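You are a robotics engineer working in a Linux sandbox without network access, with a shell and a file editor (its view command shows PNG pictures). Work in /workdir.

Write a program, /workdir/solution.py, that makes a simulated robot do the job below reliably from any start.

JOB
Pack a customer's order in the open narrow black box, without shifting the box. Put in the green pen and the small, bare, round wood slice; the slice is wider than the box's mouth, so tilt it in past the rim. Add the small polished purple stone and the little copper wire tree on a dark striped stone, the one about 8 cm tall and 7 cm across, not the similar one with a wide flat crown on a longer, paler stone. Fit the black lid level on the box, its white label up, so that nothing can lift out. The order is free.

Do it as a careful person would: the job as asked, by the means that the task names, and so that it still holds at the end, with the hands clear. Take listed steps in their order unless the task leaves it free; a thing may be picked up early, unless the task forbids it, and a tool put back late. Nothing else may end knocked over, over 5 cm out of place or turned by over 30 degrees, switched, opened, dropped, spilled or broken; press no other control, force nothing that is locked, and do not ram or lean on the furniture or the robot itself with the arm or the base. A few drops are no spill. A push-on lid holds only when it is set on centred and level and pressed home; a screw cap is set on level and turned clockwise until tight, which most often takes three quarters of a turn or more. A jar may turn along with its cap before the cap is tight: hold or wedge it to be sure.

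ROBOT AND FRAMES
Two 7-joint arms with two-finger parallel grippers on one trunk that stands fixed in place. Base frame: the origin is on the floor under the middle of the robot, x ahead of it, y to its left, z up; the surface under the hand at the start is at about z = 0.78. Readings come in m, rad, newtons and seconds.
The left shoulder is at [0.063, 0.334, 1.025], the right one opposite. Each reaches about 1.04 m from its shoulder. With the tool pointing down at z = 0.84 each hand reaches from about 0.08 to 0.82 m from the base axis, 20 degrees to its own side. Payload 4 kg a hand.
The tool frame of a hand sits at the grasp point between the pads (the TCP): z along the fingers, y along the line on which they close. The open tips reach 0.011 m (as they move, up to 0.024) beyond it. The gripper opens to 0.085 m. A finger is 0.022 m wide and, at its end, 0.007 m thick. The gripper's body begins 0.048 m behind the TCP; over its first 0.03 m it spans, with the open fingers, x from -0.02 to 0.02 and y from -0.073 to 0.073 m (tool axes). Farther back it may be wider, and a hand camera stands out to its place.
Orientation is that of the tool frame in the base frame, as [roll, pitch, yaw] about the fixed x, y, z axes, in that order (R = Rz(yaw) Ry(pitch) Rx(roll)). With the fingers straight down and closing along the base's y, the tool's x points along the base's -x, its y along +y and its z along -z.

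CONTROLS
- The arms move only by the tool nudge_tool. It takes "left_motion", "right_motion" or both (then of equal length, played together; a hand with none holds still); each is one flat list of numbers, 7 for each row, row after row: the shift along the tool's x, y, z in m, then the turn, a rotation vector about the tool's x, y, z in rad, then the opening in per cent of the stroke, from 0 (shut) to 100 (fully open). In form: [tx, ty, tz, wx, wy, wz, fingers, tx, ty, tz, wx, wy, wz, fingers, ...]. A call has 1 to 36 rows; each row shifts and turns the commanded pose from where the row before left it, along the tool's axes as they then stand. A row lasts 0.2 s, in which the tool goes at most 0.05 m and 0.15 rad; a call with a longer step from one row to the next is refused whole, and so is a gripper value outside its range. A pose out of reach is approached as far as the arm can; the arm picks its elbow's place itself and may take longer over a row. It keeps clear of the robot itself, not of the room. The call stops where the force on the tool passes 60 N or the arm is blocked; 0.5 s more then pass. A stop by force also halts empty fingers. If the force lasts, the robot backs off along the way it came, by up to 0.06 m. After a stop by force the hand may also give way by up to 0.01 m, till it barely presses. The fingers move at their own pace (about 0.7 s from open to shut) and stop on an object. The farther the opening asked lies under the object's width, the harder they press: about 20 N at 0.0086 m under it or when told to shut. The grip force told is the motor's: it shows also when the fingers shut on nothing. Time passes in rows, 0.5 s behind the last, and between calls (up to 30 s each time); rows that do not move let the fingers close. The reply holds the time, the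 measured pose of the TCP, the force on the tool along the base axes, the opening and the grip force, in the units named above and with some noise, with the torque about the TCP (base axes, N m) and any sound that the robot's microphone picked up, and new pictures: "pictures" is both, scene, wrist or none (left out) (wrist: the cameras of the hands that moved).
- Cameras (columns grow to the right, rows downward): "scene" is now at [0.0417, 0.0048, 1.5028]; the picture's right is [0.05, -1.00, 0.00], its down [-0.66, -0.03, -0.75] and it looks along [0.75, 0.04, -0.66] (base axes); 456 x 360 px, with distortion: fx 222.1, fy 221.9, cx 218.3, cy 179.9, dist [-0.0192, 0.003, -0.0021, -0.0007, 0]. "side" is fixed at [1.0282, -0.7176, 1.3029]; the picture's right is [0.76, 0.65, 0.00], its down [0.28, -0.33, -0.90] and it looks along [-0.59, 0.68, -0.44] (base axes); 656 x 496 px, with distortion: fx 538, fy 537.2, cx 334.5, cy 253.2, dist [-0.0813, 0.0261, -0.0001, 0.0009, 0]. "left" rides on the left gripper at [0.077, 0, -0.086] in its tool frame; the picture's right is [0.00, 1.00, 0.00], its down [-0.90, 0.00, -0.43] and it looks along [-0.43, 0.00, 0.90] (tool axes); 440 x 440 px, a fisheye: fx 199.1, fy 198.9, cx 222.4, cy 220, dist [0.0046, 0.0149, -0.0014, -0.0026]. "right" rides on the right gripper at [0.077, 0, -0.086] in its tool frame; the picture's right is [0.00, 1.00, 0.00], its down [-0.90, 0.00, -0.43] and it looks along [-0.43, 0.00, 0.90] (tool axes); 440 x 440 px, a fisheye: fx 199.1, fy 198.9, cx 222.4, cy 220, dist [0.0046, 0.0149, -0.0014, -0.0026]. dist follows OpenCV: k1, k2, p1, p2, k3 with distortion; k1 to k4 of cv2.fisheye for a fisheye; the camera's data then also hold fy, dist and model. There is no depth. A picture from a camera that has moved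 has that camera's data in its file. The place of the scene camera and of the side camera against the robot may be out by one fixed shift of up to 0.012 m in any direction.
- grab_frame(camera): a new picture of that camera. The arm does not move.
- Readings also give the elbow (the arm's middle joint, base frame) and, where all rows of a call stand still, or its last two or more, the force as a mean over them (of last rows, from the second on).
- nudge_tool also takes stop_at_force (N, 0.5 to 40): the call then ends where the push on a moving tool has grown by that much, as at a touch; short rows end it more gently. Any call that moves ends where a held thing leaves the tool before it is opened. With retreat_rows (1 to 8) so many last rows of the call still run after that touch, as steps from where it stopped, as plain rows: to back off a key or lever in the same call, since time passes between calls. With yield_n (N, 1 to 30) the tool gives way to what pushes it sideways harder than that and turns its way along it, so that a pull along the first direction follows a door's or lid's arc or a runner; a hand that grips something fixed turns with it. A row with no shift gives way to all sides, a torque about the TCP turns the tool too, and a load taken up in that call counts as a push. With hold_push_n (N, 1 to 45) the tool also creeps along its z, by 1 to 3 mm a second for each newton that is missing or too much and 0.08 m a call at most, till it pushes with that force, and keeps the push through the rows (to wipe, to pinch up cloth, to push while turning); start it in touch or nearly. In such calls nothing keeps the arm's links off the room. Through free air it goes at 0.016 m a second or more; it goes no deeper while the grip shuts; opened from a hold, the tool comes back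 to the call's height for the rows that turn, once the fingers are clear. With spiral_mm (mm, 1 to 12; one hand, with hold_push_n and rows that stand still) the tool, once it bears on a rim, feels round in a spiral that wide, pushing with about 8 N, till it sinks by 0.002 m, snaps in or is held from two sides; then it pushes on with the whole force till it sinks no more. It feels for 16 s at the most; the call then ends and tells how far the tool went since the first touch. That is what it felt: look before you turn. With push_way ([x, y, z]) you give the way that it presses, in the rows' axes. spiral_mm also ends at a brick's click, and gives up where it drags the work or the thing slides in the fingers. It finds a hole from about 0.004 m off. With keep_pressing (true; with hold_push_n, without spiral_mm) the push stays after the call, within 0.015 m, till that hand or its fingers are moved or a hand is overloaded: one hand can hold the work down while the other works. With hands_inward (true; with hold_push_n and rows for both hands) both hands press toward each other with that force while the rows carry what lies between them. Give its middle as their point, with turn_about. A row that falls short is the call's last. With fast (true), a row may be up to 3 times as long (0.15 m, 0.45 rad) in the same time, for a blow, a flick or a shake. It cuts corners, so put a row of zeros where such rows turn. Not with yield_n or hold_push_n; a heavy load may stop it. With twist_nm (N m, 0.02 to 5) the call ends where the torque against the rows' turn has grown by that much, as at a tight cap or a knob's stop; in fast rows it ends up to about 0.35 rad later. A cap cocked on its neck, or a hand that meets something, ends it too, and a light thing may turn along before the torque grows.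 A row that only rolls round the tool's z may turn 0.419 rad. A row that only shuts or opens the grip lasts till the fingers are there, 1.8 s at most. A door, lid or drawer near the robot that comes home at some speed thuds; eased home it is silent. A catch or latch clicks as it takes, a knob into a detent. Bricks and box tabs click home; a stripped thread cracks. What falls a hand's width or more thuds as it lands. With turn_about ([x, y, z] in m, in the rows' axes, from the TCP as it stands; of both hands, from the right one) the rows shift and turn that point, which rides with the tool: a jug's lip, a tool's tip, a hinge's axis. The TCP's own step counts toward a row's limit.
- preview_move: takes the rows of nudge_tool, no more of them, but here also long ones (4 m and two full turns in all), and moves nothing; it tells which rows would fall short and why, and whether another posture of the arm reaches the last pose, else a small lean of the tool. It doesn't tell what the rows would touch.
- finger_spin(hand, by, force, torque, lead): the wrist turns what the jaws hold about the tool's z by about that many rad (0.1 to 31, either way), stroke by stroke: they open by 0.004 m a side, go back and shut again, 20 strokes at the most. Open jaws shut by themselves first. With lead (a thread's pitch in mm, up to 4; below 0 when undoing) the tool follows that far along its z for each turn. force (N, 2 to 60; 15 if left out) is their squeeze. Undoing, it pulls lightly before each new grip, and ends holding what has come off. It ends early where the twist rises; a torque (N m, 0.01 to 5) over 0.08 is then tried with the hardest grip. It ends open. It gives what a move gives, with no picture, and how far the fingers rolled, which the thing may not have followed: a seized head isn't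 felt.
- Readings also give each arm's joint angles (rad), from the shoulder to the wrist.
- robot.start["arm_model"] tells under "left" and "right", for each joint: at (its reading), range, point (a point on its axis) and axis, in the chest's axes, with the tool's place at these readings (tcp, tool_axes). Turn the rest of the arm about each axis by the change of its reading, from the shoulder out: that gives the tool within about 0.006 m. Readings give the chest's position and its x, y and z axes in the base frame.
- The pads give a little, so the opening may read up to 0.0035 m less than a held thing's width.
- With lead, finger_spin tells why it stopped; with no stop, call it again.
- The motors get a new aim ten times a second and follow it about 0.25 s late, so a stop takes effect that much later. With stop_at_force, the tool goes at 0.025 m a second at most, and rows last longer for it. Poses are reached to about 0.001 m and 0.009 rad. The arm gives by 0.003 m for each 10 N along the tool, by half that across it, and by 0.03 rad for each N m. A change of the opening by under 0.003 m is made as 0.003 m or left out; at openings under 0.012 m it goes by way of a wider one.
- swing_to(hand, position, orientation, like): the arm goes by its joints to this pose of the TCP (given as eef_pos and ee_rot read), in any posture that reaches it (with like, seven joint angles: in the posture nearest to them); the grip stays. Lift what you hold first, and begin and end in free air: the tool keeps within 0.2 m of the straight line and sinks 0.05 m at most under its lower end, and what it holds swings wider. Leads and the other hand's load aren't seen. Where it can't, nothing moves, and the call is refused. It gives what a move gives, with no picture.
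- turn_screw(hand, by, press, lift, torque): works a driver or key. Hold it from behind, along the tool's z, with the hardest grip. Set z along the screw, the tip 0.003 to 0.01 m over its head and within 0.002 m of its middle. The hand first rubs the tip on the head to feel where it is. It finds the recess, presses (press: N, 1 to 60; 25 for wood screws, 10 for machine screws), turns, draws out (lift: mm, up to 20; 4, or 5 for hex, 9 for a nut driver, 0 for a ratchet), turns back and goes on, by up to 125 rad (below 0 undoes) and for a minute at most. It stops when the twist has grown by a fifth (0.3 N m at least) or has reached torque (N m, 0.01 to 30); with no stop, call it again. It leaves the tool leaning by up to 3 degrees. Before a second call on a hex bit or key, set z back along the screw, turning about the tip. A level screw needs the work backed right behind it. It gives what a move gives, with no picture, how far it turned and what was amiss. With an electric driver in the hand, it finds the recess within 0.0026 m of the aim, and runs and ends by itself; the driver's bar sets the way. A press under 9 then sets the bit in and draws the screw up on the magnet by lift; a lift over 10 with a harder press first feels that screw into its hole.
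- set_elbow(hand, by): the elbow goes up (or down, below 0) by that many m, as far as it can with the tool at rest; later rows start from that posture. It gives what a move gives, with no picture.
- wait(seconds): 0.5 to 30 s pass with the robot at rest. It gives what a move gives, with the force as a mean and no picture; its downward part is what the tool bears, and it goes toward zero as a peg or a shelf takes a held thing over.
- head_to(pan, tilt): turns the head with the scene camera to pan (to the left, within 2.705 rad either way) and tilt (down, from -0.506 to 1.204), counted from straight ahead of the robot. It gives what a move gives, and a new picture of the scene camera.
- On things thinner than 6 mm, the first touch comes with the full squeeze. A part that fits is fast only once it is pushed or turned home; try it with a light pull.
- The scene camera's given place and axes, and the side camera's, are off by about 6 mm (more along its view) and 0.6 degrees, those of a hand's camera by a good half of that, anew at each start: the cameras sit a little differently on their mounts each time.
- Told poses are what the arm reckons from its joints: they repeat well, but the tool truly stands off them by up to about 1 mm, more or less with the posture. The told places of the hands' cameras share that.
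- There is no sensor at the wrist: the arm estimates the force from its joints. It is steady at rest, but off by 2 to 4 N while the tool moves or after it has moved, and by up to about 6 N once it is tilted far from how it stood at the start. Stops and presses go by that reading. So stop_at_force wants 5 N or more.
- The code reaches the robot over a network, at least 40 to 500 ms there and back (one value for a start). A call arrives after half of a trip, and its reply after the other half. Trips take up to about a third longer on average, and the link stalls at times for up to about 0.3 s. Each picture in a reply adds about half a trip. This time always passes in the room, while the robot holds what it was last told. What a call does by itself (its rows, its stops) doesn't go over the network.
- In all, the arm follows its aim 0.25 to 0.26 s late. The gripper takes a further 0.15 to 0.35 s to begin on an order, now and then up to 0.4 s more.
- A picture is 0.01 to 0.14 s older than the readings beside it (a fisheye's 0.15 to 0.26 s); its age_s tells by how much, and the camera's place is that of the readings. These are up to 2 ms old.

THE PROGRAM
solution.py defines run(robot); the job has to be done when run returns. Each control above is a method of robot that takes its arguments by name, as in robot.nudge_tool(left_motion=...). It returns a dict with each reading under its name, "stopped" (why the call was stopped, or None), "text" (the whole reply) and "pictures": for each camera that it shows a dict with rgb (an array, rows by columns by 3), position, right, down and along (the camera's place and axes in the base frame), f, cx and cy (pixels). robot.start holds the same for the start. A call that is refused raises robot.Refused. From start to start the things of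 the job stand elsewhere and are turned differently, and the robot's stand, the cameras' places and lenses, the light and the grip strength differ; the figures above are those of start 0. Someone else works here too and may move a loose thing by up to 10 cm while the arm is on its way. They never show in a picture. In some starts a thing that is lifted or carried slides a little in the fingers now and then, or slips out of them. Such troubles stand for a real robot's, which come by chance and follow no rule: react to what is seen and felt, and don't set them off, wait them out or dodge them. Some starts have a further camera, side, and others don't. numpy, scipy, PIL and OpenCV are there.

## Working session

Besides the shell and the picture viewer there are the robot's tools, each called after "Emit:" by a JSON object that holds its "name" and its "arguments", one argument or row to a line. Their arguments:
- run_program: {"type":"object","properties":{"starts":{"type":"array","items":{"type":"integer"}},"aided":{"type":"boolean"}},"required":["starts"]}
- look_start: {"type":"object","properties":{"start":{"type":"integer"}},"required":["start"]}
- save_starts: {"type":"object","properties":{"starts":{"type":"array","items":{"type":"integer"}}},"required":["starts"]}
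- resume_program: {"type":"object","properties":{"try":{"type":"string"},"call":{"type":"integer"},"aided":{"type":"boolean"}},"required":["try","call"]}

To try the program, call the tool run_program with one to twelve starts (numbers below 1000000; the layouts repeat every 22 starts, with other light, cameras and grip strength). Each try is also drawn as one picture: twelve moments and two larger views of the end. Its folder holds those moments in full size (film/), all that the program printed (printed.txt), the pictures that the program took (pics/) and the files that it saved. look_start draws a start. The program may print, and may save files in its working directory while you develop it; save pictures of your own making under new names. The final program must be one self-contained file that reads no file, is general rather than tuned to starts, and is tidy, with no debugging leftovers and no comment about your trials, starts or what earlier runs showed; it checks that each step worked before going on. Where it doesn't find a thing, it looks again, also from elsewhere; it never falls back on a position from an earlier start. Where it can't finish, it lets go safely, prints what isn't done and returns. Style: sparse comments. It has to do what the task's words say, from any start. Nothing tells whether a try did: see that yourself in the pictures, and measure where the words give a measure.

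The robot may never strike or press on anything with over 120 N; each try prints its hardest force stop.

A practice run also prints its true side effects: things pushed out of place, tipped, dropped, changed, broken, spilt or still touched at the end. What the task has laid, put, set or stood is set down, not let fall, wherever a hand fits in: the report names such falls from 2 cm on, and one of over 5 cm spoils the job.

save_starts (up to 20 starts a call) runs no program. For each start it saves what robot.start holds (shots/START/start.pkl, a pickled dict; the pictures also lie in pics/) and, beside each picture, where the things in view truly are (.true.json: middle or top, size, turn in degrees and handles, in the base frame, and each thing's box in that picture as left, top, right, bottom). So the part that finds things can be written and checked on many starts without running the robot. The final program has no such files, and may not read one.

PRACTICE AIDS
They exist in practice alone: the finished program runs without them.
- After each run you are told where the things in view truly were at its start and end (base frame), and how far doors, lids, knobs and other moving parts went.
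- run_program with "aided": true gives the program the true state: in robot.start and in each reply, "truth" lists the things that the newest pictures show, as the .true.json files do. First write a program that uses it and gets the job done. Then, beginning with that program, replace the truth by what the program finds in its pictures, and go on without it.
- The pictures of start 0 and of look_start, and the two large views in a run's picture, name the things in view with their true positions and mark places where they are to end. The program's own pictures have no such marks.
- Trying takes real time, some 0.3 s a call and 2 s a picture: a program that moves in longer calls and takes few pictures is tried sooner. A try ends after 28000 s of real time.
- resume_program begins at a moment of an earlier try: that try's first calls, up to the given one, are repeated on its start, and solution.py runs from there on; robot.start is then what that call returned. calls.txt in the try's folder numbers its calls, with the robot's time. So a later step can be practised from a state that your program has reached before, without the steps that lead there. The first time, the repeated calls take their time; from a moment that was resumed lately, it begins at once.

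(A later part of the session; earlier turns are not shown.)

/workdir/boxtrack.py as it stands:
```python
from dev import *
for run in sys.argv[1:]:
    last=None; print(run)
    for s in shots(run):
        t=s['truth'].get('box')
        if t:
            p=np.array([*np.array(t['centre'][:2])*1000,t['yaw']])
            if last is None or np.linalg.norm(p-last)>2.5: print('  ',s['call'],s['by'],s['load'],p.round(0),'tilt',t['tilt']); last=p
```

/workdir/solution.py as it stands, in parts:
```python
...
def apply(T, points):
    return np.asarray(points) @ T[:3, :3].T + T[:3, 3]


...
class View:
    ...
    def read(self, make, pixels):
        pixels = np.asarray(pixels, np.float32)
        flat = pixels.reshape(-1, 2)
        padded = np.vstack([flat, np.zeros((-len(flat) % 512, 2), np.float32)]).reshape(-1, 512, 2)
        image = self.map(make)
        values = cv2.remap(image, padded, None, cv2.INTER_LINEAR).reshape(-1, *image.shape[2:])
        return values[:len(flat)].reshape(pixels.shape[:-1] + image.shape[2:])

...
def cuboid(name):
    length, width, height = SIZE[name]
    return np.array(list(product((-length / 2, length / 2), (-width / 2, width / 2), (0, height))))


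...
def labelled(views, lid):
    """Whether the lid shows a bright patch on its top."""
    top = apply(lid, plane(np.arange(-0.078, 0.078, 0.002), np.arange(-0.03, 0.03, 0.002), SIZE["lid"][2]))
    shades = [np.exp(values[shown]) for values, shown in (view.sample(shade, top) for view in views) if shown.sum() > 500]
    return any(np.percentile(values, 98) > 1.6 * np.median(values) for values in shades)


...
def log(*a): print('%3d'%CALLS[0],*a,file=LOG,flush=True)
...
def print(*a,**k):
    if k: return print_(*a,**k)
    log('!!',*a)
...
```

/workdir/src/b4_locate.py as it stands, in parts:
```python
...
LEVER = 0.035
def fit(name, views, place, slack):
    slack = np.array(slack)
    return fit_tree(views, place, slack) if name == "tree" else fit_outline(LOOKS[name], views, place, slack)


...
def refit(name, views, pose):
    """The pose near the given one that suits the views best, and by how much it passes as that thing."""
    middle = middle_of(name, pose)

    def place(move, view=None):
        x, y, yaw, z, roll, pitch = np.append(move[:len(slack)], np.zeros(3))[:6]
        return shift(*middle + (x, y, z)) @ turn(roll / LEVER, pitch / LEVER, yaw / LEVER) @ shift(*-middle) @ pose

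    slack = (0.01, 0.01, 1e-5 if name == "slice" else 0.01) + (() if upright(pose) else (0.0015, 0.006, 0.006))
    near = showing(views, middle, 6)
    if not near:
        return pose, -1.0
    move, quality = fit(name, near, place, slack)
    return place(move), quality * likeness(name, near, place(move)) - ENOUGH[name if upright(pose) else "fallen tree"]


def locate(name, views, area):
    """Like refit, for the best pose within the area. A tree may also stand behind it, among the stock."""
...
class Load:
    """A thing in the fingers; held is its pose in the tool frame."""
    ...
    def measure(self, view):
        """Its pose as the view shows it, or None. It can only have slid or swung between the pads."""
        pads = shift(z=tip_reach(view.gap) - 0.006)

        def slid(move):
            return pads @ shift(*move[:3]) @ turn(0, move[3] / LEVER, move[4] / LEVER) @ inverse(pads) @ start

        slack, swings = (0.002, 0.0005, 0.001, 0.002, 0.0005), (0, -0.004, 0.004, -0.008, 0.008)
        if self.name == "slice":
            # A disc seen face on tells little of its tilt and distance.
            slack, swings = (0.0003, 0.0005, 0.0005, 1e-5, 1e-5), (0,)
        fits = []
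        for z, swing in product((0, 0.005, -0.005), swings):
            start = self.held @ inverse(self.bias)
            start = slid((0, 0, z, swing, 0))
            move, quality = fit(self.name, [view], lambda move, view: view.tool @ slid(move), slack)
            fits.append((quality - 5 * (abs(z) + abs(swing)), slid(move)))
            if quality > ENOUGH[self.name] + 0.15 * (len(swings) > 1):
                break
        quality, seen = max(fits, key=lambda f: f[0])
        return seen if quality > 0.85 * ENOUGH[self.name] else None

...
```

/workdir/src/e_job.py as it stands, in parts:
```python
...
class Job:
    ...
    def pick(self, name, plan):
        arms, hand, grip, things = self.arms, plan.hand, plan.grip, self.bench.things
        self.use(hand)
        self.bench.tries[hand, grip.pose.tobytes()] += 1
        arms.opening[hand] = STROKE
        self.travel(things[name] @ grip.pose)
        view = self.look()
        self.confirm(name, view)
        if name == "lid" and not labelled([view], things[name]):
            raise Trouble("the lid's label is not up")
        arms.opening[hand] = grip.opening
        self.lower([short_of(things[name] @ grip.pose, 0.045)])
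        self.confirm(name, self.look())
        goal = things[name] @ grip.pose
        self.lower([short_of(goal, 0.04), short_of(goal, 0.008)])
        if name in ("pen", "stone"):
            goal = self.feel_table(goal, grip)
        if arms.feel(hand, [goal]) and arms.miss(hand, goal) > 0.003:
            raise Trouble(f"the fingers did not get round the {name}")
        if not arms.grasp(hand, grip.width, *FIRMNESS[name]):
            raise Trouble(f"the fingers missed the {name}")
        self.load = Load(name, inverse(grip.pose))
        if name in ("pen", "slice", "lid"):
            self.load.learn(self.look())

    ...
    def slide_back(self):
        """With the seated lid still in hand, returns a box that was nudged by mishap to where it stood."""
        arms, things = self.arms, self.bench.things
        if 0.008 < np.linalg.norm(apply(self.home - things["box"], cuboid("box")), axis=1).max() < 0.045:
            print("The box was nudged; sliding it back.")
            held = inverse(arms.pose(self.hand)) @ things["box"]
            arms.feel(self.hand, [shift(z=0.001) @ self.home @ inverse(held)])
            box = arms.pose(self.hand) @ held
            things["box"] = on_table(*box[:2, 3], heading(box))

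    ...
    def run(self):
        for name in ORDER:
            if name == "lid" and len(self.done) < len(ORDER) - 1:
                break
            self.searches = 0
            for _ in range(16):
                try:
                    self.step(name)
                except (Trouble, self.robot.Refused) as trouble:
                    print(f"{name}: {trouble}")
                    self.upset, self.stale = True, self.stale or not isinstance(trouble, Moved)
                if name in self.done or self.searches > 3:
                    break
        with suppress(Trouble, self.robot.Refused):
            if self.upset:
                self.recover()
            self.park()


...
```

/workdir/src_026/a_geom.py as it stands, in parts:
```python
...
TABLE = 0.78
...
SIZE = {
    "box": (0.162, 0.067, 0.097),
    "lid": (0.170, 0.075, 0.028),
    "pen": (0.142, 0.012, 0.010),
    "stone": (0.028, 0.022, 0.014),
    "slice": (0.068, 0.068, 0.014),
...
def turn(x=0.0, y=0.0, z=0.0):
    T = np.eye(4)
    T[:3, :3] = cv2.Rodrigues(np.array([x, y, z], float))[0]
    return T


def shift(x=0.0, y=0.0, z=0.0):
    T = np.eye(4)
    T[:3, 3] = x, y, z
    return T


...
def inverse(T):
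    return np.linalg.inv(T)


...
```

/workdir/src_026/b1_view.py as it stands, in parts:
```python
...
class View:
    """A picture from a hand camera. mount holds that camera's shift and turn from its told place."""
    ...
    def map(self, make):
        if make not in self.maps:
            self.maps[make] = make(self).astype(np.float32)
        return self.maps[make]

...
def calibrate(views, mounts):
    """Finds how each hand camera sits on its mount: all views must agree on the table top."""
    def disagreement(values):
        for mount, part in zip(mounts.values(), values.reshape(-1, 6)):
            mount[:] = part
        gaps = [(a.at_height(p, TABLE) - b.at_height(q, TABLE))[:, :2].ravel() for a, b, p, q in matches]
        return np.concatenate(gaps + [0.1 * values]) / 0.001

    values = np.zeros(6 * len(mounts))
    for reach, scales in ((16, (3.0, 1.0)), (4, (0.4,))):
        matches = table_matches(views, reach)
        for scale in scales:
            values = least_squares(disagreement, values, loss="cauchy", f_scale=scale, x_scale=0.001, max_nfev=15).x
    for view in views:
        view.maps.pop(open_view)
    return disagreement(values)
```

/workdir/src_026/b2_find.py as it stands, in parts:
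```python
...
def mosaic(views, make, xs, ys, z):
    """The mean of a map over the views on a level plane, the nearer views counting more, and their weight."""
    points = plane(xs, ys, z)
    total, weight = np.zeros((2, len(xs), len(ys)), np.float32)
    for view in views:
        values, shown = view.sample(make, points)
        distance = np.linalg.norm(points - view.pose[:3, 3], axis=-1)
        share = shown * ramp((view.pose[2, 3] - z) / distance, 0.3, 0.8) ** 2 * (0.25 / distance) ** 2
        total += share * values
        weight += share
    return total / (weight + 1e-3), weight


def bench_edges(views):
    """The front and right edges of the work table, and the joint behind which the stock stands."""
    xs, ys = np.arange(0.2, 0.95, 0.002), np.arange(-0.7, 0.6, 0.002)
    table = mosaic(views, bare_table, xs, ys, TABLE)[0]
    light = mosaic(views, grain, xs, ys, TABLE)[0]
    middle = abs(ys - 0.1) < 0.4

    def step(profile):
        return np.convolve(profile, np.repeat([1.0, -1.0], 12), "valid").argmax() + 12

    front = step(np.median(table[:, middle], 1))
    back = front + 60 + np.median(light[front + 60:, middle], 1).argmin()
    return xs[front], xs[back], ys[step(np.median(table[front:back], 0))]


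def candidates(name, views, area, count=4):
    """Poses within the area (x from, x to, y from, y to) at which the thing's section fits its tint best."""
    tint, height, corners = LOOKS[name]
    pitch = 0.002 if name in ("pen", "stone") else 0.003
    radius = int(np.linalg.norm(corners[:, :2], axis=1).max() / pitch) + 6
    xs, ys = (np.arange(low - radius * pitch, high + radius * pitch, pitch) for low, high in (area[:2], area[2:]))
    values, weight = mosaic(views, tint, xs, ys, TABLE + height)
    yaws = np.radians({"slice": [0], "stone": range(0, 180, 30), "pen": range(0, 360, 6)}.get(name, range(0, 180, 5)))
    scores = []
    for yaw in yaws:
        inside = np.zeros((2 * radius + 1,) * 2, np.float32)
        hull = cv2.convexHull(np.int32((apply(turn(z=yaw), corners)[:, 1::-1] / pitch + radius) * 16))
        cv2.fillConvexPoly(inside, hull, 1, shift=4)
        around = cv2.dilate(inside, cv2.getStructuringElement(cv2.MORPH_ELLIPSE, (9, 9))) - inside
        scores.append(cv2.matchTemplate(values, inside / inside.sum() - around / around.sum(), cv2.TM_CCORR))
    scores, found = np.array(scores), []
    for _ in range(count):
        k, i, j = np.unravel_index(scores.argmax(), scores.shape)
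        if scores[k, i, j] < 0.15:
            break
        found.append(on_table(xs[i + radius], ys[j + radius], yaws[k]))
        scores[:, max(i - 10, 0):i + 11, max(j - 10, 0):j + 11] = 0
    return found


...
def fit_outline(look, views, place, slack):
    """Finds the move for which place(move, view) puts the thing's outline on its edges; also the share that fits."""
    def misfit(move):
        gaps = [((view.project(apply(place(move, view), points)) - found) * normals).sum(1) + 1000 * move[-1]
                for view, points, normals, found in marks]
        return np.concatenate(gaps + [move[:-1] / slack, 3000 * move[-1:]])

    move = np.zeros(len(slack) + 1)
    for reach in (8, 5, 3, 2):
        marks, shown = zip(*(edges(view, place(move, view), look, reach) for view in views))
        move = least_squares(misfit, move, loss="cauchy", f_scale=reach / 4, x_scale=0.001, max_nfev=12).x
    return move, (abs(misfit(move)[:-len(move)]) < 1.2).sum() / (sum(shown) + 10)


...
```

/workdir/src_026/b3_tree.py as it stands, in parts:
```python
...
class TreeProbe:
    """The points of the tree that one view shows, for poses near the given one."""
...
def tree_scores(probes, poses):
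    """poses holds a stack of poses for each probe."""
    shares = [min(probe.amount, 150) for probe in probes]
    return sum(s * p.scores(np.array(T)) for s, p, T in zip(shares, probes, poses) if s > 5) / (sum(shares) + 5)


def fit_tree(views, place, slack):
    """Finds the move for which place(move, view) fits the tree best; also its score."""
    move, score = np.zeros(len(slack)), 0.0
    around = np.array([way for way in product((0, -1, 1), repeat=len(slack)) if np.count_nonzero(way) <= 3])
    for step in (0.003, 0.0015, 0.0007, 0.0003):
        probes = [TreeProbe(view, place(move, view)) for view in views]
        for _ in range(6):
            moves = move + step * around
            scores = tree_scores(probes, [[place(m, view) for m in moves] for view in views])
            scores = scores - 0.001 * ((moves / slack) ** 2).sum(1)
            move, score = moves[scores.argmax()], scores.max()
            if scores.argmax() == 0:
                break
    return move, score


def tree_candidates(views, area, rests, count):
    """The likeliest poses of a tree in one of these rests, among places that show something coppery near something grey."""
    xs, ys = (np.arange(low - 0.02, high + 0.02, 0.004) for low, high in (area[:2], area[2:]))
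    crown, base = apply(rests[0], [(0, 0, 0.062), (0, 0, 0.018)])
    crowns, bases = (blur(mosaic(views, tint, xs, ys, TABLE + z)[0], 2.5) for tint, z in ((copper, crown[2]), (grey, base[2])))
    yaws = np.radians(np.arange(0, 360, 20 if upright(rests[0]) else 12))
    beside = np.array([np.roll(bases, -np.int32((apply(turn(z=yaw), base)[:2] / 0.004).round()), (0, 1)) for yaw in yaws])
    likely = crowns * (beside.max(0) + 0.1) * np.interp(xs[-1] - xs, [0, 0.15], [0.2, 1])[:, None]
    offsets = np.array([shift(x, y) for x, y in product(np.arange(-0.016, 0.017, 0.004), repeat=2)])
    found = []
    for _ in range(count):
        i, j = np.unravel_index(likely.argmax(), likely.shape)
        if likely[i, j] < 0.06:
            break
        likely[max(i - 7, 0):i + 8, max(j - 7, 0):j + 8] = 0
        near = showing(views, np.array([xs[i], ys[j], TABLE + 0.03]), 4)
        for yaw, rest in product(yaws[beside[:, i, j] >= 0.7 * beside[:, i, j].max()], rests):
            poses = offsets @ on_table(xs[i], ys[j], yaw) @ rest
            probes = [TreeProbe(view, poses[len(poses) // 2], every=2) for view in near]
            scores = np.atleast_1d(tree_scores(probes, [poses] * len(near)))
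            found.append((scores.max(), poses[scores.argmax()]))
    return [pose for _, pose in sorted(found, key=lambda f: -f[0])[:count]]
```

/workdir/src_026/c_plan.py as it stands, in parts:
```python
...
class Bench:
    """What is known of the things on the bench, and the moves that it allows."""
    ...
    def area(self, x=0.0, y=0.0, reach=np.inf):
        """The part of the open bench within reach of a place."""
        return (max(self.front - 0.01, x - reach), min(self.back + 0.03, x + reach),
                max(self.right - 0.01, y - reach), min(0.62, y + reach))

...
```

```bash
cd /workdir && for s in 36 38; do sed -n 1,9p runs/029_start$s/log.txt | cut -c1-200; sed -n 35,40p runs/029_start$s/trace.txt | cut -c1-120; done; python3 boxtrack.py 029_start32 029_start39; grep -B3 -A2 "left the tool" runs/029_start32/log.txt runs/029_start39/log.txt | grep "release" | cut -c1-120
```

```text
 30 survey [ 0.43   0.766 -0.43 ] {'box': [0.566, 0.083], 'lid': [0.494, 0.353], 'pen': [0.543, -0.022], 'stone': [0.629, -0.408], 'slice': [0.504, -0.184], 'tree': [0.811, 0.044]}
 30 PICK pen left cost 0.0 direct end 1 [ 0.543 -0.022] lean 26 w 10
 32   see pen True true off [-0.9, -2.0, 0.0] -0.8° tilt 0/0
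 34   see pen True true off [-0.1, -1.5, 0.0] -0.7° tilt 0/0
 36   table -0.8
 39   grasp False 0.0 30.4
 39 !! pen: the fingers missed the pen
 70   see box True true off [1.3, 0.8, -0.5] 0.3° tilt 0/0
 70 survey [ 0.43   0.766 -0.43 ] {'box': [0.566, 0.084], 'lid': [0.494, 0.353], 'pen': [0.586, -0.093], 'stone': [0.628, -0.408], 'slice': [0.504, -0.184], 'tree': [0.811, 0.045]}
 35 nudge t74.3 l rows 11 f35.0 pos [0.4884, -0.0356, 0.8158] gap 0.0348 grip 0.1 F [-0.8, -1.6, 2.5] q [1.14, 0.78, 0.3
 36 nudge t75.9 l rows 5 f35.0 pos [0.4883, -0.0361, 0.8053] gap 0.0348 grip 0.3 F [-3.1, -0.1, 1.6] q [1.14, 0.79, 0.34
 37 nudge t77.2 l rows 3 f35.0 pos [0.4896, -0.0359, 0.8064] gap 0.0348 grip 0.1 F [-1.6, -0.2, 0.7] q [1.14, 0.79, 0.34
 38 nudge t78.9 l rows 2 f0.0 pos [0.4896, -0.0358, 0.8064] gap 0.0000 grip 29.7 F [-1.6, -0.2, 0.6] q [1.14, 0.79, 0.34
 39 nudge t79.9 l rows 2 f0.0 pos [0.4896, -0.0358, 0.8064] gap 0.0000 grip 30.4 F [-1.6, -0.3, 0.7] q [1.14, 0.79, 0.34
 40 nudge t81.3 l rows 2 f12.0 pos [0.4896, -0.0358, 0.8064] gap 0.0121 grip 0.1 F [-1.6, -0.2, 0.6] q [1.14, 0.79, 0.34
 30 survey [ 0.43   0.766 -0.38 ] {'box': [0.501, 0.087], 'lid': [0.532, 0.271], 'pen': [0.536, -0.051], 'stone': [0.676, -0.091], 'slice': [0.66, 0.068], 'tree': [0.811, 0.096]}
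 30 PICK pen left cost 2.1 direct end 1 [ 0.536 -0.051] lean 26 w 10
 32   see pen True true off [-0.4, -0.4, 0.0] -0.6° tilt 0/0
 34   see pen True true off [0.3, -0.2, 0.0] -0.1° tilt 0/0
 36   table -0.6
 39   grasp False 0.0 30.4
 39 !! pen: the fingers missed the pen
 70   see box True true off [0.2, -0.3, -0.5] 0.5° tilt 0/0
 70 survey [ 0.43   0.766 -0.38 ] {'box': [0.501, 0.087], 'lid': [0.532, 0.271], 'pen': [0.516, -0.109], 'stone': [0.677, -0.092], 'slice': [0.66, 0.068], 'tree': [0.811, 0.096]}
 35 nudge t78.9 l rows 10 f35.0 pos [0.4794, -0.0542, 0.8162] gap 0.0352 grip 0.0 F [1.1, -1.0, 1.3] q [1.13, 0.74, 0.3,
 36 nudge t80.6 l rows 6 f35.0 pos [0.4791, -0.055, 0.8055] gap 0.0352 grip 0.0 F [-0.4, -0.5, 1.8] q [1.14, 0.77, 0.31,
 37 nudge t81.7 l rows 3 f35.0 pos [0.4787, -0.0542, 0.8076] gap 0.0352 grip 0.2 F [-0.2, -0.2, -0.2] q [1.14, 0.76, 0.3
 38 nudge t83.3 l rows 2 f0.0 pos [0.4787, -0.0542, 0.8076] gap 0.0000 grip 30.6 F [-0.3, -0.1, -0.2] q [1.14, 0.76, 0.3
 39 nudge t84.2 l rows 2 f0.0 pos [0.4787, -0.0542, 0.8076] gap 0.0000 grip 30.4 F [-0.2, -0.2, 0.0] q [1.14, 0.76, 0.31
 40 nudge t85.6 l rows 2 f12.0 pos [0.4787, -0.0542, 0.8076] gap 0.0120 grip 0.0 F [-0.5, -0.2, 0.0] q [1.14, 0.76, 0.31
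029_start32
   2 survey None [627.  96.  -2.] tilt 0
   140 survey None [631.  97.  -4.] tilt 0
   262 press_lid None [627.  97.  -2.] tilt 0
029_start39
   2 survey None [470. 231.  32.] tilt 0
   165 look_into_box None [475. 235.  34.] tilt 0
   197 check_load lid [474. 232.  34.] tilt 0
   201 press_lid None [471. 230.  32.] tilt 0
runs/029_start32/log.txt- 91   release slice bottom 31.0 gap 0.064
runs/029_start32/log.txt-134   release slice bottom 108.9 gap 0.0643
runs/029_start32/log.txt-179   release tree bottom 75.7 gap 0.0413
runs/029_start39/log.txt- 75   release slice bottom 20.0 gap 0.0637
runs/029_start39/log.txt-117   release slice bottom 24.8 gap 0.064
```

```bash
cd /workdir && python3 - <<'E'
import glob,re,collections,numpy as np
R=collections.defaultdict(list); tops=[]; Q=collections.defaultdict(list)
for d in glob.glob('runs/02[679]_start*'):
    L=open(d+'/log.txt').read().splitlines()
    for i,l in enumerate(L):
        m=re.search(r'release (\w+) bottom (\S+)',l)
        if m and any('in_box '+m[1] in x for x in L[i+1:i+3]): R[m[1]].append(round(float(m[2])))
        m=re.search(r'inhand (\w+) \w+ q (\S+)',l)
        if m: Q[m[1]].append(float(m[2]))
    c=[l for l in L if ' on q' in l]
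    if c:
        m=re.search(r'tree \[(.*?)\] t(\d+) z\[(.*?), (.*?)\]',c[-1]); k=re.search(r'lid \[(.*?)\] t(\d+) z\[(.*?), (.*?)\]',c[-1])
        tops.append((m and (m[2],m[4]),k and (k[2],k[4]),re.search(r'on q (\S+)',c[-1])[1]))
for k,v in R.items(): print(k,sorted(v))
for k,v in Q.items(): print(k,np.percentile(v,[0,5,25,50]).round(2))
print(collections.Counter(t[0] for t in tops)); print(collections.Counter(t[1] for t in tops)); print(sorted(t[2] for t in tops)[:8])
E
grep -c "inhand lid" runs/02[679]_start*/log.txt | cut -d: -f2 | sort | uniq -c; python3 -m pyflakes solution.py 2>&1 | head -5
```

```text
pen [-4, -2, -2, -2, -2, -2, -2, -2, -2, -2, -2, -2, -1, -1, -1, -1, -1, -1, -1, -1, -1, -1, -1, -1, -1, -1, -1, -1, -1, -1, 0, 0, 0, 4]
stone [4, 5, 6, 6, 7, 7, 7, 7, 8, 8, 8, 9, 9, 9, 12, 12, 12, 13, 13, 13, 13, 13, 13, 13, 13, 14, 14, 14, 14, 14, 15, 15, 15, 16]
slice [3, 3, 3, 4, 4, 4, 4, 4, 4, 4, 4, 4, 4, 4, 4, 4, 4, 5, 5, 5, 5, 6, 7, 7, 8, 8, 9, 11, 11, 13, 19, 19, 20]
tree [8, 9, 10, 10, 10, 10, 10, 11, 11, 11, 11, 11, 11, 11, 12, 12, 12, 12, 12, 12, 12, 13, 13, 13, 13, 13, 13, 13, 14, 14, 15, 15, 16]
pen [0.68 0.74 0.82 0.85]
stone [0.4  0.47 0.57 0.64]
slice [0.38 0.6  0.68 0.72]
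tree [0.77 0.8  0.84 0.86]
lid [0.37 0.71 0.81 0.86]
Counter({('9', '0.875'): 3, ('9', '0.876'): 2, ('9', '0.871'): 2, ('6', '0.877'): 2, ('7', '0.871'): 2, ('5', '0.874'): 1, ('21', '0.883'): 1, ('13', '0.877'): 1, ('10', '0.871'): 1, ('10', '0.872'): 1, ('3', '0.867'): 1, ('15', '0.878'): 1, ('8', '0.876'): 1, ('14', '0.877'): 1, ('20', '0.879'): 1, ('11', '0.876'): 1, ('12', '0.878'): 1, ('13', '0.881'): 1, ('6', '0.869'): 1, ('2', '0.872'): 1, ('11', '0.878'): 1, ('8', '0.871'): 1, ('11', '0.879'): 1, ('4', '0.875'): 1, ('8', '0.873'): 1, ('6', '0.875'): 1, ('14', '0.881'): 1, ('3', '0.874'): 1})
Counter({('0', '0.88'): 34})
['0.82', '0.84', '0.84', '0.85', '0.85', '0.86', '0.86', '0.88']
     34 2
python3.13: No module named pyflakes
```

```bash
cd /workdir && python3 - <<'E'
p='src/e_job.py'; s=open(p).read()
s=s.replace('''if 0.008 < np.linalg.norm(apply(self.home - things["box"], cuboid("box")), axis=1).max() < 0.045:''','''if 0.009 < np.linalg.norm(apply(self.home - things["box"], cuboid("box")), axis=1).mean() < 0.04:''')
s=s.replace('''        if name == "lid" and not labelled([view], things[name]):
            raise''','''        if name == "lid" and not labelled([view], things[name]):
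            self.searches += 1
            raise''')
s=s.replace('''                except (Trouble, self.robot.Refused) as trouble:''','''                except Exception as trouble:''')
open(p,'w').write(s)
p='src/b1_view.py'; s=open(p).read()
s=s.replace('''        view.maps.pop(open_view)
    return disagreement(values)
''','''        view.maps.pop(open_view)
''')
s=s.replace('''            values = least_squares(disagreement, values, loss="cauchy", f_scale=scale, x_scale=0.001, max_nfev=15).x
''','''            values = least_squares(disagreement, values, loss="cauchy", f_scale=scale, x_scale=0.001, max_nfev=15).x
        adopt(values)
''')
s=s.replace('''    def disagreement(values):
        for mount, part in zip(mounts.values(), values.reshape(-1, 6)):
            mount[:] = part
''','''    def adopt(values):
        for mount, part in zip(mounts.values(), values.reshape(-1, 6)):
            mount[:] = part

    def disagreement(values):
        adopt(values)
''')
open(p,'w').write(s)
E
./build.sh final; cat > unused.py <<'E'
import ast,collections
src=open('solution.py').read(); t=ast.parse(src)
use=collections.Counter()
for n in ast.walk(t):
    if isinstance(n,ast.Name) and isinstance(n.ctx,ast.Load): use[n.id]+=1
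    if isinstance(n,ast.Attribute) and isinstance(n.ctx,ast.Load): use[n.attr]+=1
for n in ast.walk(t):
    names=[]
    if isinstance(n,(ast.FunctionDef,ast.ClassDef)): names=[n.name]
    if isinstance(n,(ast.Import,ast.ImportFrom)): names=[a.asname or a.name for a in n.names]
    if isinstance(n,ast.Name) and isinstance(n.ctx,ast.Store): names=[n.id]
    if isinstance(n,ast.Attribute) and isinstance(n.ctx,ast.Store): names=[n.attr]
    for x in names:
        if not use[x] and x not in('_','__init__'): print('unused',x,n.lineno)
for f in ast.walk(t):
    if isinstance(f,ast.FunctionDef):
        loads={n.id for n in ast.walk(f) if isinstance(n,ast.Name) and isinstance(n.ctx,ast.Load)}
        for x in [a.arg for a in f.args.args]+[n.id for n in ast.walk(f) if isinstance(n,ast.Name) and isinstance(n.ctx,ast.Store)]:
            if x not in loads and x not in('_','self'): print('local',f.name,x)
print(len(src.splitlines()),'lines; longest',max(map(len,src.splitlines())))
E
python3 unused.py; grep -n "#" solution.py | grep -v -- "-----" | cut -c1-170
```

```text
local candidates weight
local place view
1646 lines; longest 130
15:# Length, width and height. A thing's frame lies under its middle, with x along its length.
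373:# tint: how much a pixel looks like the thing; height: of its plainest section; corners: of the part that has the tint.
498:# The striped stone, from a point inside it: its radius in mm for every 20 degrees round and 16 degrees up,
499:# and its shade for every 6 degrees round and, from 48 degrees up, every 4 degrees down.
520:# The copper crown as balls: x, y, z and radius.
522:# A fallen tree lies about level on any of its sides, its stone toward -x and its crown over the origin.
638:# Fits count a turn as the shift that it gives at this radius.
685:    # A single view leaves too much freedom to tell a fallen tree.
707:            # A disc seen face on tells little of its tilt and distance.
782:# pose: the tool in the thing's frame; opening: the gap on the way in; width: the gap that holds it.
784:# target: where the thing is to be let go, in the box's frame or (for a stop-over) on the table.
803:    # The camera sees the load only from the upper side of a leaning hand.
1230:# How far under a thing's width the fingers are sent, and the least force that will do. A hard grip would dent the lid.
1232:# Where the left hand stops to look over the bench: x, y, z, yaw and forward lean. The right hand keeps beside it.
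1257:    # ---- looking
1345:    # ---- carrying
1452:    # ---- packing
1581:    # ---- the whole
```

```bash
cd /workdir && cp -r src src_029 && python3 - <<'E'
def sub(p,pairs):
    s=open(p).read()
    for a,b in pairs:
        assert a in s,(p,a)
        s=s.replace(a,b)
    open(p,'w').write(s)
sub('src/b2_find.py',[
('the nearer views counting more, and their weight."""','the nearer views counting more."""'),
('return total / (weight + 1e-3), weight','return total / (weight + 1e-3)'),
('mosaic(views, bare_table, xs, ys, TABLE)[0]','mosaic(views, bare_table, xs, ys, TABLE)'),
('mosaic(views, grain, xs, ys, TABLE)[0]','mosaic(views, grain, xs, ys, TABLE)'),
('values, weight = mosaic(','values = mosaic('),
('place(move, view)','place(move)'),
])
sub('src/b3_tree.py',[
('''    """poses holds a stack of poses for each probe."""
    shares = [min(probe.amount, 150) for probe in probes]
    return sum(s * p.scores(np.array(T)) for s, p, T in zip(shares, probes, poses) if s > 5) / (sum(shares) + 5)
''','''    shares = [min(probe.amount, 150) for probe in probes]
    parts = (share * probe.scores(poses) for share, probe in zip(shares, probes) if share > 5)
    return sum(parts, np.zeros(len(poses))) / (sum(shares) + 5)
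'''),
('''            scores = tree_scores(probes, [[place(m, view) for m in moves] for view in views])
            scores = scores - 0.001 * ((moves / slack) ** 2).sum(1)
''','''            scores = tree_scores(probes, np.array([place(m) for m in moves])) - 0.001 * ((moves / slack) ** 2).sum(1)
'''),
('place(move, view)','place(move)'),
('TABLE + z)[0], 2.5)','TABLE + z), 2.5)'),
('''            probes = [TreeProbe(view, poses[len(poses) // 2], every=2) for view in near]
            scores = np.atleast_1d(tree_scores(probes, [poses] * len(near)))
''','''            scores = tree_scores([TreeProbe(view, poses[len(poses) // 2], every=2) for view in near], poses)
'''),
])
sub('src/b4_locate.py',[
('def place(move, view=None):','def place(move):'),
('''        def slid(move):
            return pads @ shift(*move[:3]) @ turn(0, move[3] / LEVER, move[4] / LEVER) @ inverse(pads) @ start
''','''        def slid(held, x, y, z, swing, twist):
            return pads @ shift(x, y, z) @ turn(0, swing / LEVER, twist / LEVER) @ inverse(pads) @ held
'''),
('''            start = self.held @ inverse(self.bias)
            start = slid((0, 0, z, swing, 0))
            move, quality = fit(self.name, [view], lambda move, view: view.tool @ slid(move), slack)
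            fits.append((quality - 5 * (abs(z) + abs(swing)), slid(move)))
''','''            guess = slid(self.held @ inverse(self.bias), 0, 0, z, swing, 0)
            move, quality = fit(self.name, [view], lambda move: view.tool @ slid(guess, *move[:5]), slack)
            fits.append((quality - 5 * (abs(z) + abs(swing)), slid(guess, *move[:5])))
'''),
])
E
cat > t39.py <<'E'
import sys,pickle,time
src=sys.argv[1]
for f in ['a_geom','b1_view','b2_find','b3_tree','b4_locate','c_plan']: exec(open(f'{src}/{f}.py').read())
o=[]
for run in ('029_start32','029_start37'):
    S=pickle.load(open(f'runs/{run}/log.pkl','rb')); V=[View(d,d['tool'],d['gap'],d['mount']) for d in S]
    b=Bench(*bench_edges(V[:18]))
    for n in SIZE: T,m=locate(n,V[:18],b.area()); o.append((T[:2,3].round(4).tolist(),round(float(m),3)))
    for d,v in zip(S,V):
        if d['by']=='check_load' and d['load']!='stone':
            T=Load(d['load'],d['held']).measure(v); o.append(T is not None and T[:3,3].round(4).tolist())
print(o)
E
python3 t39.py src_029 > /tmp/a; python3 t39.py src > /tmp/b; cmp /tmp/a /tmp/b && echo same; cut -c1-300 /tmp/b; ./build.sh final; python3 unused.py
```

```text
same
[([0.6257, 0.0953], 0.199), ([0.4792, 0.3652], 0.344), ([0.5652, -0.2951], 0.362), ([0.454, -0.2907], 0.403), ([0.595, -0.1383], 0.399), ([0.7605, 0.0455], 0.153), [0.0382, 0.0004, 0.0522], [-0.0007, 0.0042, 0.0649], [-0.0002, 0.0001, 0.0287], [0.0001, 0.0002, 0.0271], ([0.4381, 0.1378], 0.31), ([0.
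1643 lines; longest 130
```

Emit:
{"name": "run_program", "arguments": {
  "starts": [100,101,102,103,104,105,106,107,108,109,110,111]
}}

```text
start 100: the program ran to its end; ended at 740 s after 376 calls; force stops 0; side effects: none; picture: runs/030_start100/film.png
truly, at the start (base frame, m): pen middle [0.434, -0.168, 0.785], turned 17.0 degrees; black packing box middle [0.438, 0.058, 0.828], turned -133.0 degrees; small wood slice middle [0.588, -0.223, 0.787], turned 43.0 degrees; little copper tree middle [0.59, 0.043, 0.82], turned -60.0 degrees; tumbled amethyst middle [0.446, -0.283, 0.787], turned -150.0 degrees; black packing box lid middle [0.592, 0.438, 0.794], turned 90.0 degrees
truly, at the end (base frame, m): pen middle [0.44, 0.048, 0.79], turned -53.0 degrees; black packing box middle [0.442, 0.059, 0.828], turned -134.0 degrees; small wood slice middle [0.417, 0.084, 0.81], turned 107.0 degrees; little copper tree middle [0.472, 0.034, 0.831], turned 121.0 degrees; tumbled amethyst middle [0.391, 0.093, 0.796], turned 85.0 degrees; black packing box lid middle [0.441, 0.059, 0.866], turned -134.0 degrees
pen: stopped in row 9 (left hand): the held thing left the tool; the commanded pose is now the measured one
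stone: stopped in row 15 (right hand): the held thing left the tool; the commanded pose is now the measured one
slice: stopped in row 16 (left hand): the held thing left the tool; the commanded pose is now the measured one
lid: the lid does not go on
lid: the lid does not go on
The box was nudged; sliding it back.
The order is packed and the lid is on.

start 101: the program ran to its end; ended at 2292 s after 1172 calls; force stops 0; side effects: box black tipped; box black was pushed out of place; picture: runs/030_start101/film.png
truly, at the start (base frame, m): pen middle [0.427, -0.39, 0.785], turned -83.0 degrees; black packing box middle [0.586, -0.017, 0.828], turned 80.0 degrees; small wood slice middle [0.442, -0.237, 0.787], turned -23.0 degrees; little copper tree middle [0.617, 0.182, 0.82], turned 29.0 degrees; tumbled amethyst middle [0.62, -0.319, 0.787], turned 75.0 degrees; black packing box lid middle [0.416, 0.251, 0.794], turned 176.0 degrees
truly, at the end (base frame, m): pen middle [0.575, -0.062, 0.853], turned -4.0 degrees; black packing box middle [0.582, -0.039, 0.813], turned -106.0 degrees; small wood slice middle [0.442, -0.242, 0.787], turned -23.0 degrees; little copper tree middle [0.617, 0.182, 0.82], turned 29.0 degrees; tumbled amethyst middle [0.499, 0.118, 0.787], turned 89.0 degrees; black packing box lid middle [0.416, 0.251, 0.794], turned 176.0 degrees; garnet chip tree middle [0.762, -0.191, 0.821], turned -90.0 degrees; bead lavender pot middle [0.757, -0.327, 0.833], turned -90.0 degrees; small bead plant middle [0.742, -0.085, 0.815], turned -90.0 degrees; amber chip tree middle [0.794, -0.269, 0.862], turned -90.0 degrees; jade carving middle [0.77, -0.408, 0.854], turned -90.0 degrees; white pitted pebble middle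 [0.768, -0.409, 0.822], turned -90.0 degrees; black chip tree middle [0.826, -0.137, 0.838], turned -90.0 degrees; coiled wire willow middle [0.797, -0.429, 0.903], turned -90.0 degrees
pen: the pen has turned in the fingers
pen: the box is not where it was
pen: the box is not where it was
pen: the box is not where it was
pen: the box is not where it was
pen: the box is not where it was
stone: the box is not where it was
stone: the box is not where it was
stone: the box is not where it was
stone: the stone has moved
stone: the box is not where it was
stone: the box has moved
stone: the stone does not go in
stone: the stone does not go in
stone: the stone does not go in
stone: the stone does not go in
stone: the stone does not go in
stone: the stone does not go in
stone: the stone does not go in
stone: the stone does not go in
stone: the stone does not go in
stone: the stone does not go in
slice: the slice does not go in
slice: a pose was out of reach
slice: a pose was out of reach
slice: a pose was out of reach
slice: a pose was out of reach
slice: a pose was out of reach
slice: a pose was out of reach
slice: a pose was out of reach
slice: a pose was out of reach
slice: a pose was out of reach
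slice: a pose was out of reach
slice: a pose was out of reach
slice: a pose was out of reach
slice: a pose was out of reach
slice: a pose was out of reach
slice: a pose was out of reach
tree: a pose was out of reach
tree: a pose was out of reach
tree: a pose was out of reach
tree: a pose was out of reach
tree: a pose was out of reach
tree: a pose was out of reach
tree: a pose was out of reach
tree: a pose was out of reach
tree: a pose was out of reach
tree: a pose was out of reach
tree: a pose was out of reach
tree: a pose was out of reach
tree: a pose was out of reach
tree: a pose was out of reach
tree: a pose was out of reach
tree: a pose was out of reach
Not done: pen, stone, slice, tree, lid

start 102: the program ran to its end; ended at 364 s after 145 calls; force stops 0; side effects: none; picture: runs/030_start102/film.png
truly, at the start (base frame, m): pen middle [0.543, -0.02, 0.785], turned -166.0 degrees; black packing box middle [0.567, 0.085, 0.828], turned 116.0 degrees; small wood slice middle [0.505, -0.182, 0.787], turned 6.0 degrees; little copper tree middle [0.811, 0.047, 0.82], turned -90.0 degrees; tumbled amethyst middle [0.628, -0.407, 0.787], turned 22.0 degrees; black packing box lid middle [0.493, 0.355, 0.794], turned 6.0 degrees
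truly, at the end (base frame, m): pen middle [0.562, 0.08, 0.789], turned 50.0 degrees; black packing box middle [0.567, 0.085, 0.828], turned 117.0 degrees; small wood slice middle [0.597, 0.102, 0.811], turned 64.0 degrees; little copper tree middle [0.528, 0.072, 0.829], turned 6.0 degrees; tumbled amethyst middle [0.611, 0.113, 0.791], turned -64.0 degrees; black packing box lid middle [0.568, 0.085, 0.866], turned 117.0 degrees
The order is packed and the lid is on.

start 103: the program ran to its end; ended at 449 s after 193 calls; force stops 0; side effects: none; picture: runs/030_start103/film.png
truly, at the start (base frame, m): pen middle [0.5, -0.012, 0.785], turned -167.0 degrees; black packing box middle [0.438, 0.138, 0.828], turned -169.0 degrees; small wood slice middle [0.579, -0.341, 0.787], turned -123.0 degrees; little copper tree middle [0.571, 0.213, 0.82], turned -163.0 degrees; tumbled amethyst middle [0.364, -0.263, 0.787], turned -105.0 degrees; black packing box lid middle [0.421, 0.415, 0.794], turned 73.0 degrees; garnet chip tree middle [0.712, -0.091, 0.821], turned -90.0 degrees; amber chip tree middle [0.744, -0.169, 0.862], turned -90.0 degrees; bead lavender pot middle [0.707, -0.227, 0.833], turned -90.0 degrees; jade carving middle [0.72, -0.308, 0.854], turned -90.0 degrees; small bead plant middle [0.692, 0.014, 0.815], turned -90.0 degrees; white pitted pebble middle [0.718, -0.309, 0.822], turned -90.0 degrees; black chip tree middle [0.776, -0.037, 0.838], turned -90.0 degrees
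truly, at the end (base frame, m): pen middle [0.462, 0.146, 0.788], turned 101.0 degrees; black packing box middle [0.439, 0.137, 0.828], turned -167.0 degrees; small wood slice middle [0.441, 0.104, 0.818], turned -90.0 degrees; little copper tree middle [0.425, 0.173, 0.826], turned -101.0 degrees; tumbled amethyst middle [0.439, 0.097, 0.791], turned 9.0 degrees; black packing box lid middle [0.438, 0.136, 0.866], turned 13.0 degrees; tree pendant in its resin mould middle [0.705, 0.655, 0.786], turned -90.0 degrees
pen: the pen has moved
tree: stopped in row 6 (left hand): the held thing left the tool; the commanded pose is now the measured one
The order is packed and the lid is on.

start 104: the program ran to its end; ended at 422 s after 178 calls; force stops 0; side effects: none; picture: runs/030_start104/film.png
truly, at the start (base frame, m): pen middle [0.535, -0.051, 0.785], turned -177.0 degrees; black packing box middle [0.501, 0.087, 0.828], turned 166.0 degrees; small wood slice middle [0.661, 0.067, 0.787], turned -100.0 degrees; little copper tree middle [0.811, 0.096, 0.82], turned -90.0 degrees; tumbled amethyst middle [0.675, -0.091, 0.787], turned 141.0 degrees; black packing box lid middle [0.532, 0.271, 0.794], turned 60.0 degrees
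truly, at the end (base frame, m): pen middle [0.477, 0.092, 0.788], turned 76.0 degrees; black packing box middle [0.501, 0.085, 0.828], turned 166.0 degrees; small wood slice middle [0.502, 0.115, 0.816], turned -1.0 degrees; little copper tree middle [0.496, 0.049, 0.826], turned 55.0 degrees; tumbled amethyst middle [0.526, 0.139, 0.791], turned 146.0 degrees; black packing box lid middle [0.501, 0.085, 0.866], turned -14.0 degrees
tree: a pose was out of reach
The order is packed and the lid is on.

start 105: the program ran to its end; ended at 300 s after 130 calls; force stops 0; side effects: none; picture: runs/030_start105/film.png
truly, at the start (base frame, m): pen middle [0.452, -0.355, 0.785], turned -23.0 degrees; black packing box middle [0.47, 0.231, 0.828], turned 32.0 degrees; small wood slice middle [0.426, -0.047, 0.787], turned 21.0 degrees; little copper tree middle [0.632, 0.056, 0.82], turned -91.0 degrees; tumbled amethyst middle [0.653, -0.103, 0.787], turned 75.0 degrees; black packing box lid middle [0.514, 0.448, 0.794], turned 51.0 degrees; trailing bead plant middle [0.753, 0.253, 0.837], turned -90.0 degrees
truly, at the end (base frame, m): pen middle [0.47, 0.234, 0.788], turned 114.0 degrees; black packing box middle [0.466, 0.227, 0.828], turned 34.0 degrees; small wood slice middle [0.487, 0.188, 0.821], turned -6.0 degrees; little copper tree middle [0.44, 0.255, 0.83], turned -87.0 degrees; tumbled amethyst middle [0.5, 0.212, 0.793], turned 126.0 degrees; black packing box lid middle [0.467, 0.227, 0.866], turned 34.0 degrees
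The order is packed and the lid is on.

start 106: the program ran to its end; ended at 603 s after 291 calls; force stops 0; side effects: none; picture: runs/030_start106/film.png
truly, at the start (base frame, m): pen middle [0.469, -0.121, 0.785], turned -55.0 degrees; black packing box middle [0.494, 0.118, 0.828], turned -147.0 degrees; small wood slice middle [0.525, -0.25, 0.787], turned 157.0 degrees; little copper tree middle [0.581, -0.098, 0.82], turned -176.0 degrees; tumbled amethyst middle [0.445, -0.397, 0.787], turned 151.0 degrees; black packing box lid middle [0.435, 0.319, 0.794], turned 44.0 degrees
truly, at the end (base frame, m): pen middle [0.478, 0.1, 0.788], turned -58.0 degrees; black packing box middle [0.497, 0.117, 0.828], turned -146.0 degrees; small wood slice middle [0.477, 0.137, 0.814], turned -177.0 degrees; little copper tree middle [0.518, 0.088, 0.827], turned 115.0 degrees; tumbled amethyst middle [0.477, 0.182, 0.796], turned 119.0 degrees; black packing box lid middle [0.497, 0.116, 0.866], turned 34.0 degrees; tree pendant in its resin mould middle [0.705, 0.605, 0.786], turned -90.0 degrees
pen: stopped in row 10 (right hand): the held thing left the tool; the commanded pose is now the measured one
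stone: stopped in row 4 (right hand): the held thing left the tool; the commanded pose is now the measured one
slice: stopped in row 7 (left hand): the held thing left the tool; the commanded pose is now the measured one
tree: stopped in row 8 (right hand): the held thing left the tool; the commanded pose is now the measured one
The order is packed and the lid is on.

start 107: the program ran to its end; ended at 327 s after 127 calls; force stops 0; side effects: none; picture: runs/030_start107/film.png
truly, at the start (base frame, m): pen middle [0.562, -0.242, 0.785], turned -178.0 degrees; black packing box middle [0.556, 0.089, 0.828], turned 69.0 degrees; small wood slice middle [0.542, -0.147, 0.787], turned -98.0 degrees; little copper tree middle [0.614, -0.048, 0.82], turned -129.0 degrees; tumbled amethyst middle [0.566, -0.301, 0.787], turned -66.0 degrees; black packing box lid middle [0.482, 0.297, 0.794], turned 91.0 degrees; flat copper tree middle [0.758, 0.139, 0.821], turned -90.0 degrees; trailing bead plant middle [0.753, 0.253, 0.837], turned -90.0 degrees
truly, at the end (base frame, m): pen middle [0.551, 0.078, 0.788], turned 148.0 degrees; black packing box middle [0.555, 0.089, 0.828], turned 70.0 degrees; small wood slice middle [0.526, 0.099, 0.81], turned -37.0 degrees; little copper tree middle [0.595, 0.083, 0.826], turned 127.0 degrees; tumbled amethyst middle [0.495, 0.096, 0.794], turned 151.0 degrees; black packing box lid middle [0.555, 0.088, 0.866], turned 70.0 degrees
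The order is packed and the lid is on.

start 108: the program ran to its end; ended at 362 s after 145 calls; force stops 0; side effects: none; picture: runs/030_start108/film.png
truly, at the start (base frame, m): pen middle [0.429, -0.041, 0.785], turned 57.0 degrees; black packing box middle [0.617, 0.11, 0.828], turned -11.0 degrees; small wood slice middle [0.552, -0.319, 0.787], turned 164.0 degrees; little copper tree middle [0.761, 0.097, 0.82], turned -90.0 degrees; tumbled amethyst middle [0.397, -0.351, 0.787], turned 127.0 degrees; black packing box lid middle [0.636, 0.492, 0.794], turned 86.0 degrees; flat copper tree middle [0.758, 0.189, 0.821], turned -90.0 degrees; trailing bead plant middle [0.753, 0.303, 0.837], turned -90.0 degrees; garnet chip tree middle [0.762, -0.091, 0.821], turned -90.0 degrees; jade carving middle [0.77, -0.308, 0.854], turned -90.0 degrees; bead lavender pot middle [0.757, -0.227, 0.833], turned -90.0 degrees
truly, at the end (base frame, m): pen middle [0.614, 0.103, 0.789], turned 77.0 degrees; black packing box middle [0.617, 0.109, 0.828], turned -12.0 degrees; small wood slice middle [0.623, 0.138, 0.81], turned 57.0 degrees; little copper tree middle [0.614, 0.072, 0.833], turned 56.0 degrees; tumbled amethyst middle [0.642, 0.159, 0.791], turned -30.0 degrees; black packing box lid middle [0.618, 0.108, 0.866], turned -12.0 degrees
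The order is packed and the lid is on.

start 109: the program ran to its end; ended at 301 s after 127 calls; force stops 0; side effects: none; picture: runs/030_start109/film.png
truly, at the start (base frame, m): pen middle [0.45, -0.247, 0.785], turned 18.0 degrees; black packing box middle [0.4, 0.026, 0.828], turned 109.0 degrees; small wood slice middle [0.434, -0.384, 0.787], turned 179.0 degrees; little copper tree middle [0.598, 0.038, 0.82], turned -97.0 degrees; tumbled amethyst middle [0.517, -0.126, 0.787], turned 40.0 degrees; black packing box lid middle [0.501, 0.438, 0.794], turned 49.0 degrees; trailing bead plant middle [0.703, 0.253, 0.837], turned -90.0 degrees; flat copper tree middle [0.708, 0.139, 0.821], turned -90.0 degrees
truly, at the end (base frame, m): pen middle [0.394, 0.038, 0.789], turned 35.0 degrees; black packing box middle [0.397, 0.028, 0.828], turned 110.0 degrees; small wood slice middle [0.362, 0.015, 0.809], turned 122.0 degrees; little copper tree middle [0.429, 0.035, 0.828], turned 179.0 degrees; tumbled amethyst middle [0.342, 0.022, 0.793], turned -104.0 degrees; black packing box lid middle [0.398, 0.027, 0.866], turned -70.0 degrees; tree pendant in its resin mould middle [0.705, 0.605, 0.786], turned -90.0 degrees
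truly, parts that move: bead scale tare button slides from 0 (shut) to 2 (open) mm: -0 at the start, -0 to -0 on the way, -0 at the end
The order is packed and the lid is on.

start 110: the program ran to its end; ended at 389 s after 156 calls; force stops 0; side effects: none; picture: runs/030_start110/film.png
truly, at the start (base frame, m): pen middle [0.515, -0.192, 0.785], turned 157.0 degrees; black packing box middle [0.562, -0.025, 0.828], turned -9.0 degrees; small wood slice middle [0.666, -0.368, 0.787], turned -21.0 degrees; little copper tree middle [0.761, -0.004, 0.82], turned -90.0 degrees; tumbled amethyst middle [0.537, -0.356, 0.787], turned 48.0 degrees; black packing box lid middle [0.537, 0.321, 0.794], turned -24.0 degrees; jade carving middle [0.77, -0.408, 0.854], turned -90.0 degrees; bead lavender pot middle [0.757, -0.327, 0.833], turned -90.0 degrees; trailing bead plant middle [0.753, 0.203, 0.837], turned -90.0 degrees; amber chip tree middle [0.794, -0.269, 0.862], turned -90.0 degrees; garnet chip tree middle [0.762, -0.191, 0.821], turned -90.0 degrees; white pitted pebble middle [0.768, -0.409, 0.822], turned -90.0 degrees
truly, at the end (base frame, m): pen middle [0.55, -0.028, 0.788], turned 67.0 degrees; black packing box middle [0.561, -0.028, 0.828], turned -9.0 degrees; small wood slice middle [0.566, 0.0, 0.81], turned -107.0 degrees; little copper tree middle [0.562, -0.073, 0.826], turned 47.0 degrees; tumbled amethyst middle [0.559, 0.035, 0.791], turned 7.0 degrees; black packing box lid middle [0.561, -0.028, 0.866], turned -9.0 degrees
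The order is packed and the lid is on.

start 111: the program ran to its end; ended at 365 s after 155 calls; force stops 0; side effects: none; picture: runs/030_start111/film.png
truly, at the start (base frame, m): pen middle [0.502, -0.057, 0.785], turned 137.0 degrees; black packing box middle [0.492, 0.283, 0.828], turned -18.0 degrees; small wood slice middle [0.63, -0.13, 0.787], turned 175.0 degrees; little copper tree middle [0.665, 0.058, 0.82], turned 1.0 degrees; tumbled amethyst middle [0.45, -0.321, 0.787], turned -99.0 degrees; black packing box lid middle [0.5, 0.111, 0.794], turned -78.0 degrees; trailing bead plant middle [0.753, 0.253, 0.837], turned -90.0 degrees
truly, at the end (base frame, m): pen middle [0.473, 0.282, 0.788], turned -108.0 degrees; black packing box middle [0.489, 0.281, 0.828], turned -18.0 degrees; small wood slice middle [0.495, 0.31, 0.813], turned 138.0 degrees; little copper tree middle [0.484, 0.239, 0.83], turned 44.0 degrees; tumbled amethyst middle [0.503, 0.336, 0.796], turned -40.0 degrees; black packing box lid middle [0.49, 0.281, 0.866], turned -18.0 degrees
The order is packed and the lid is on.
```

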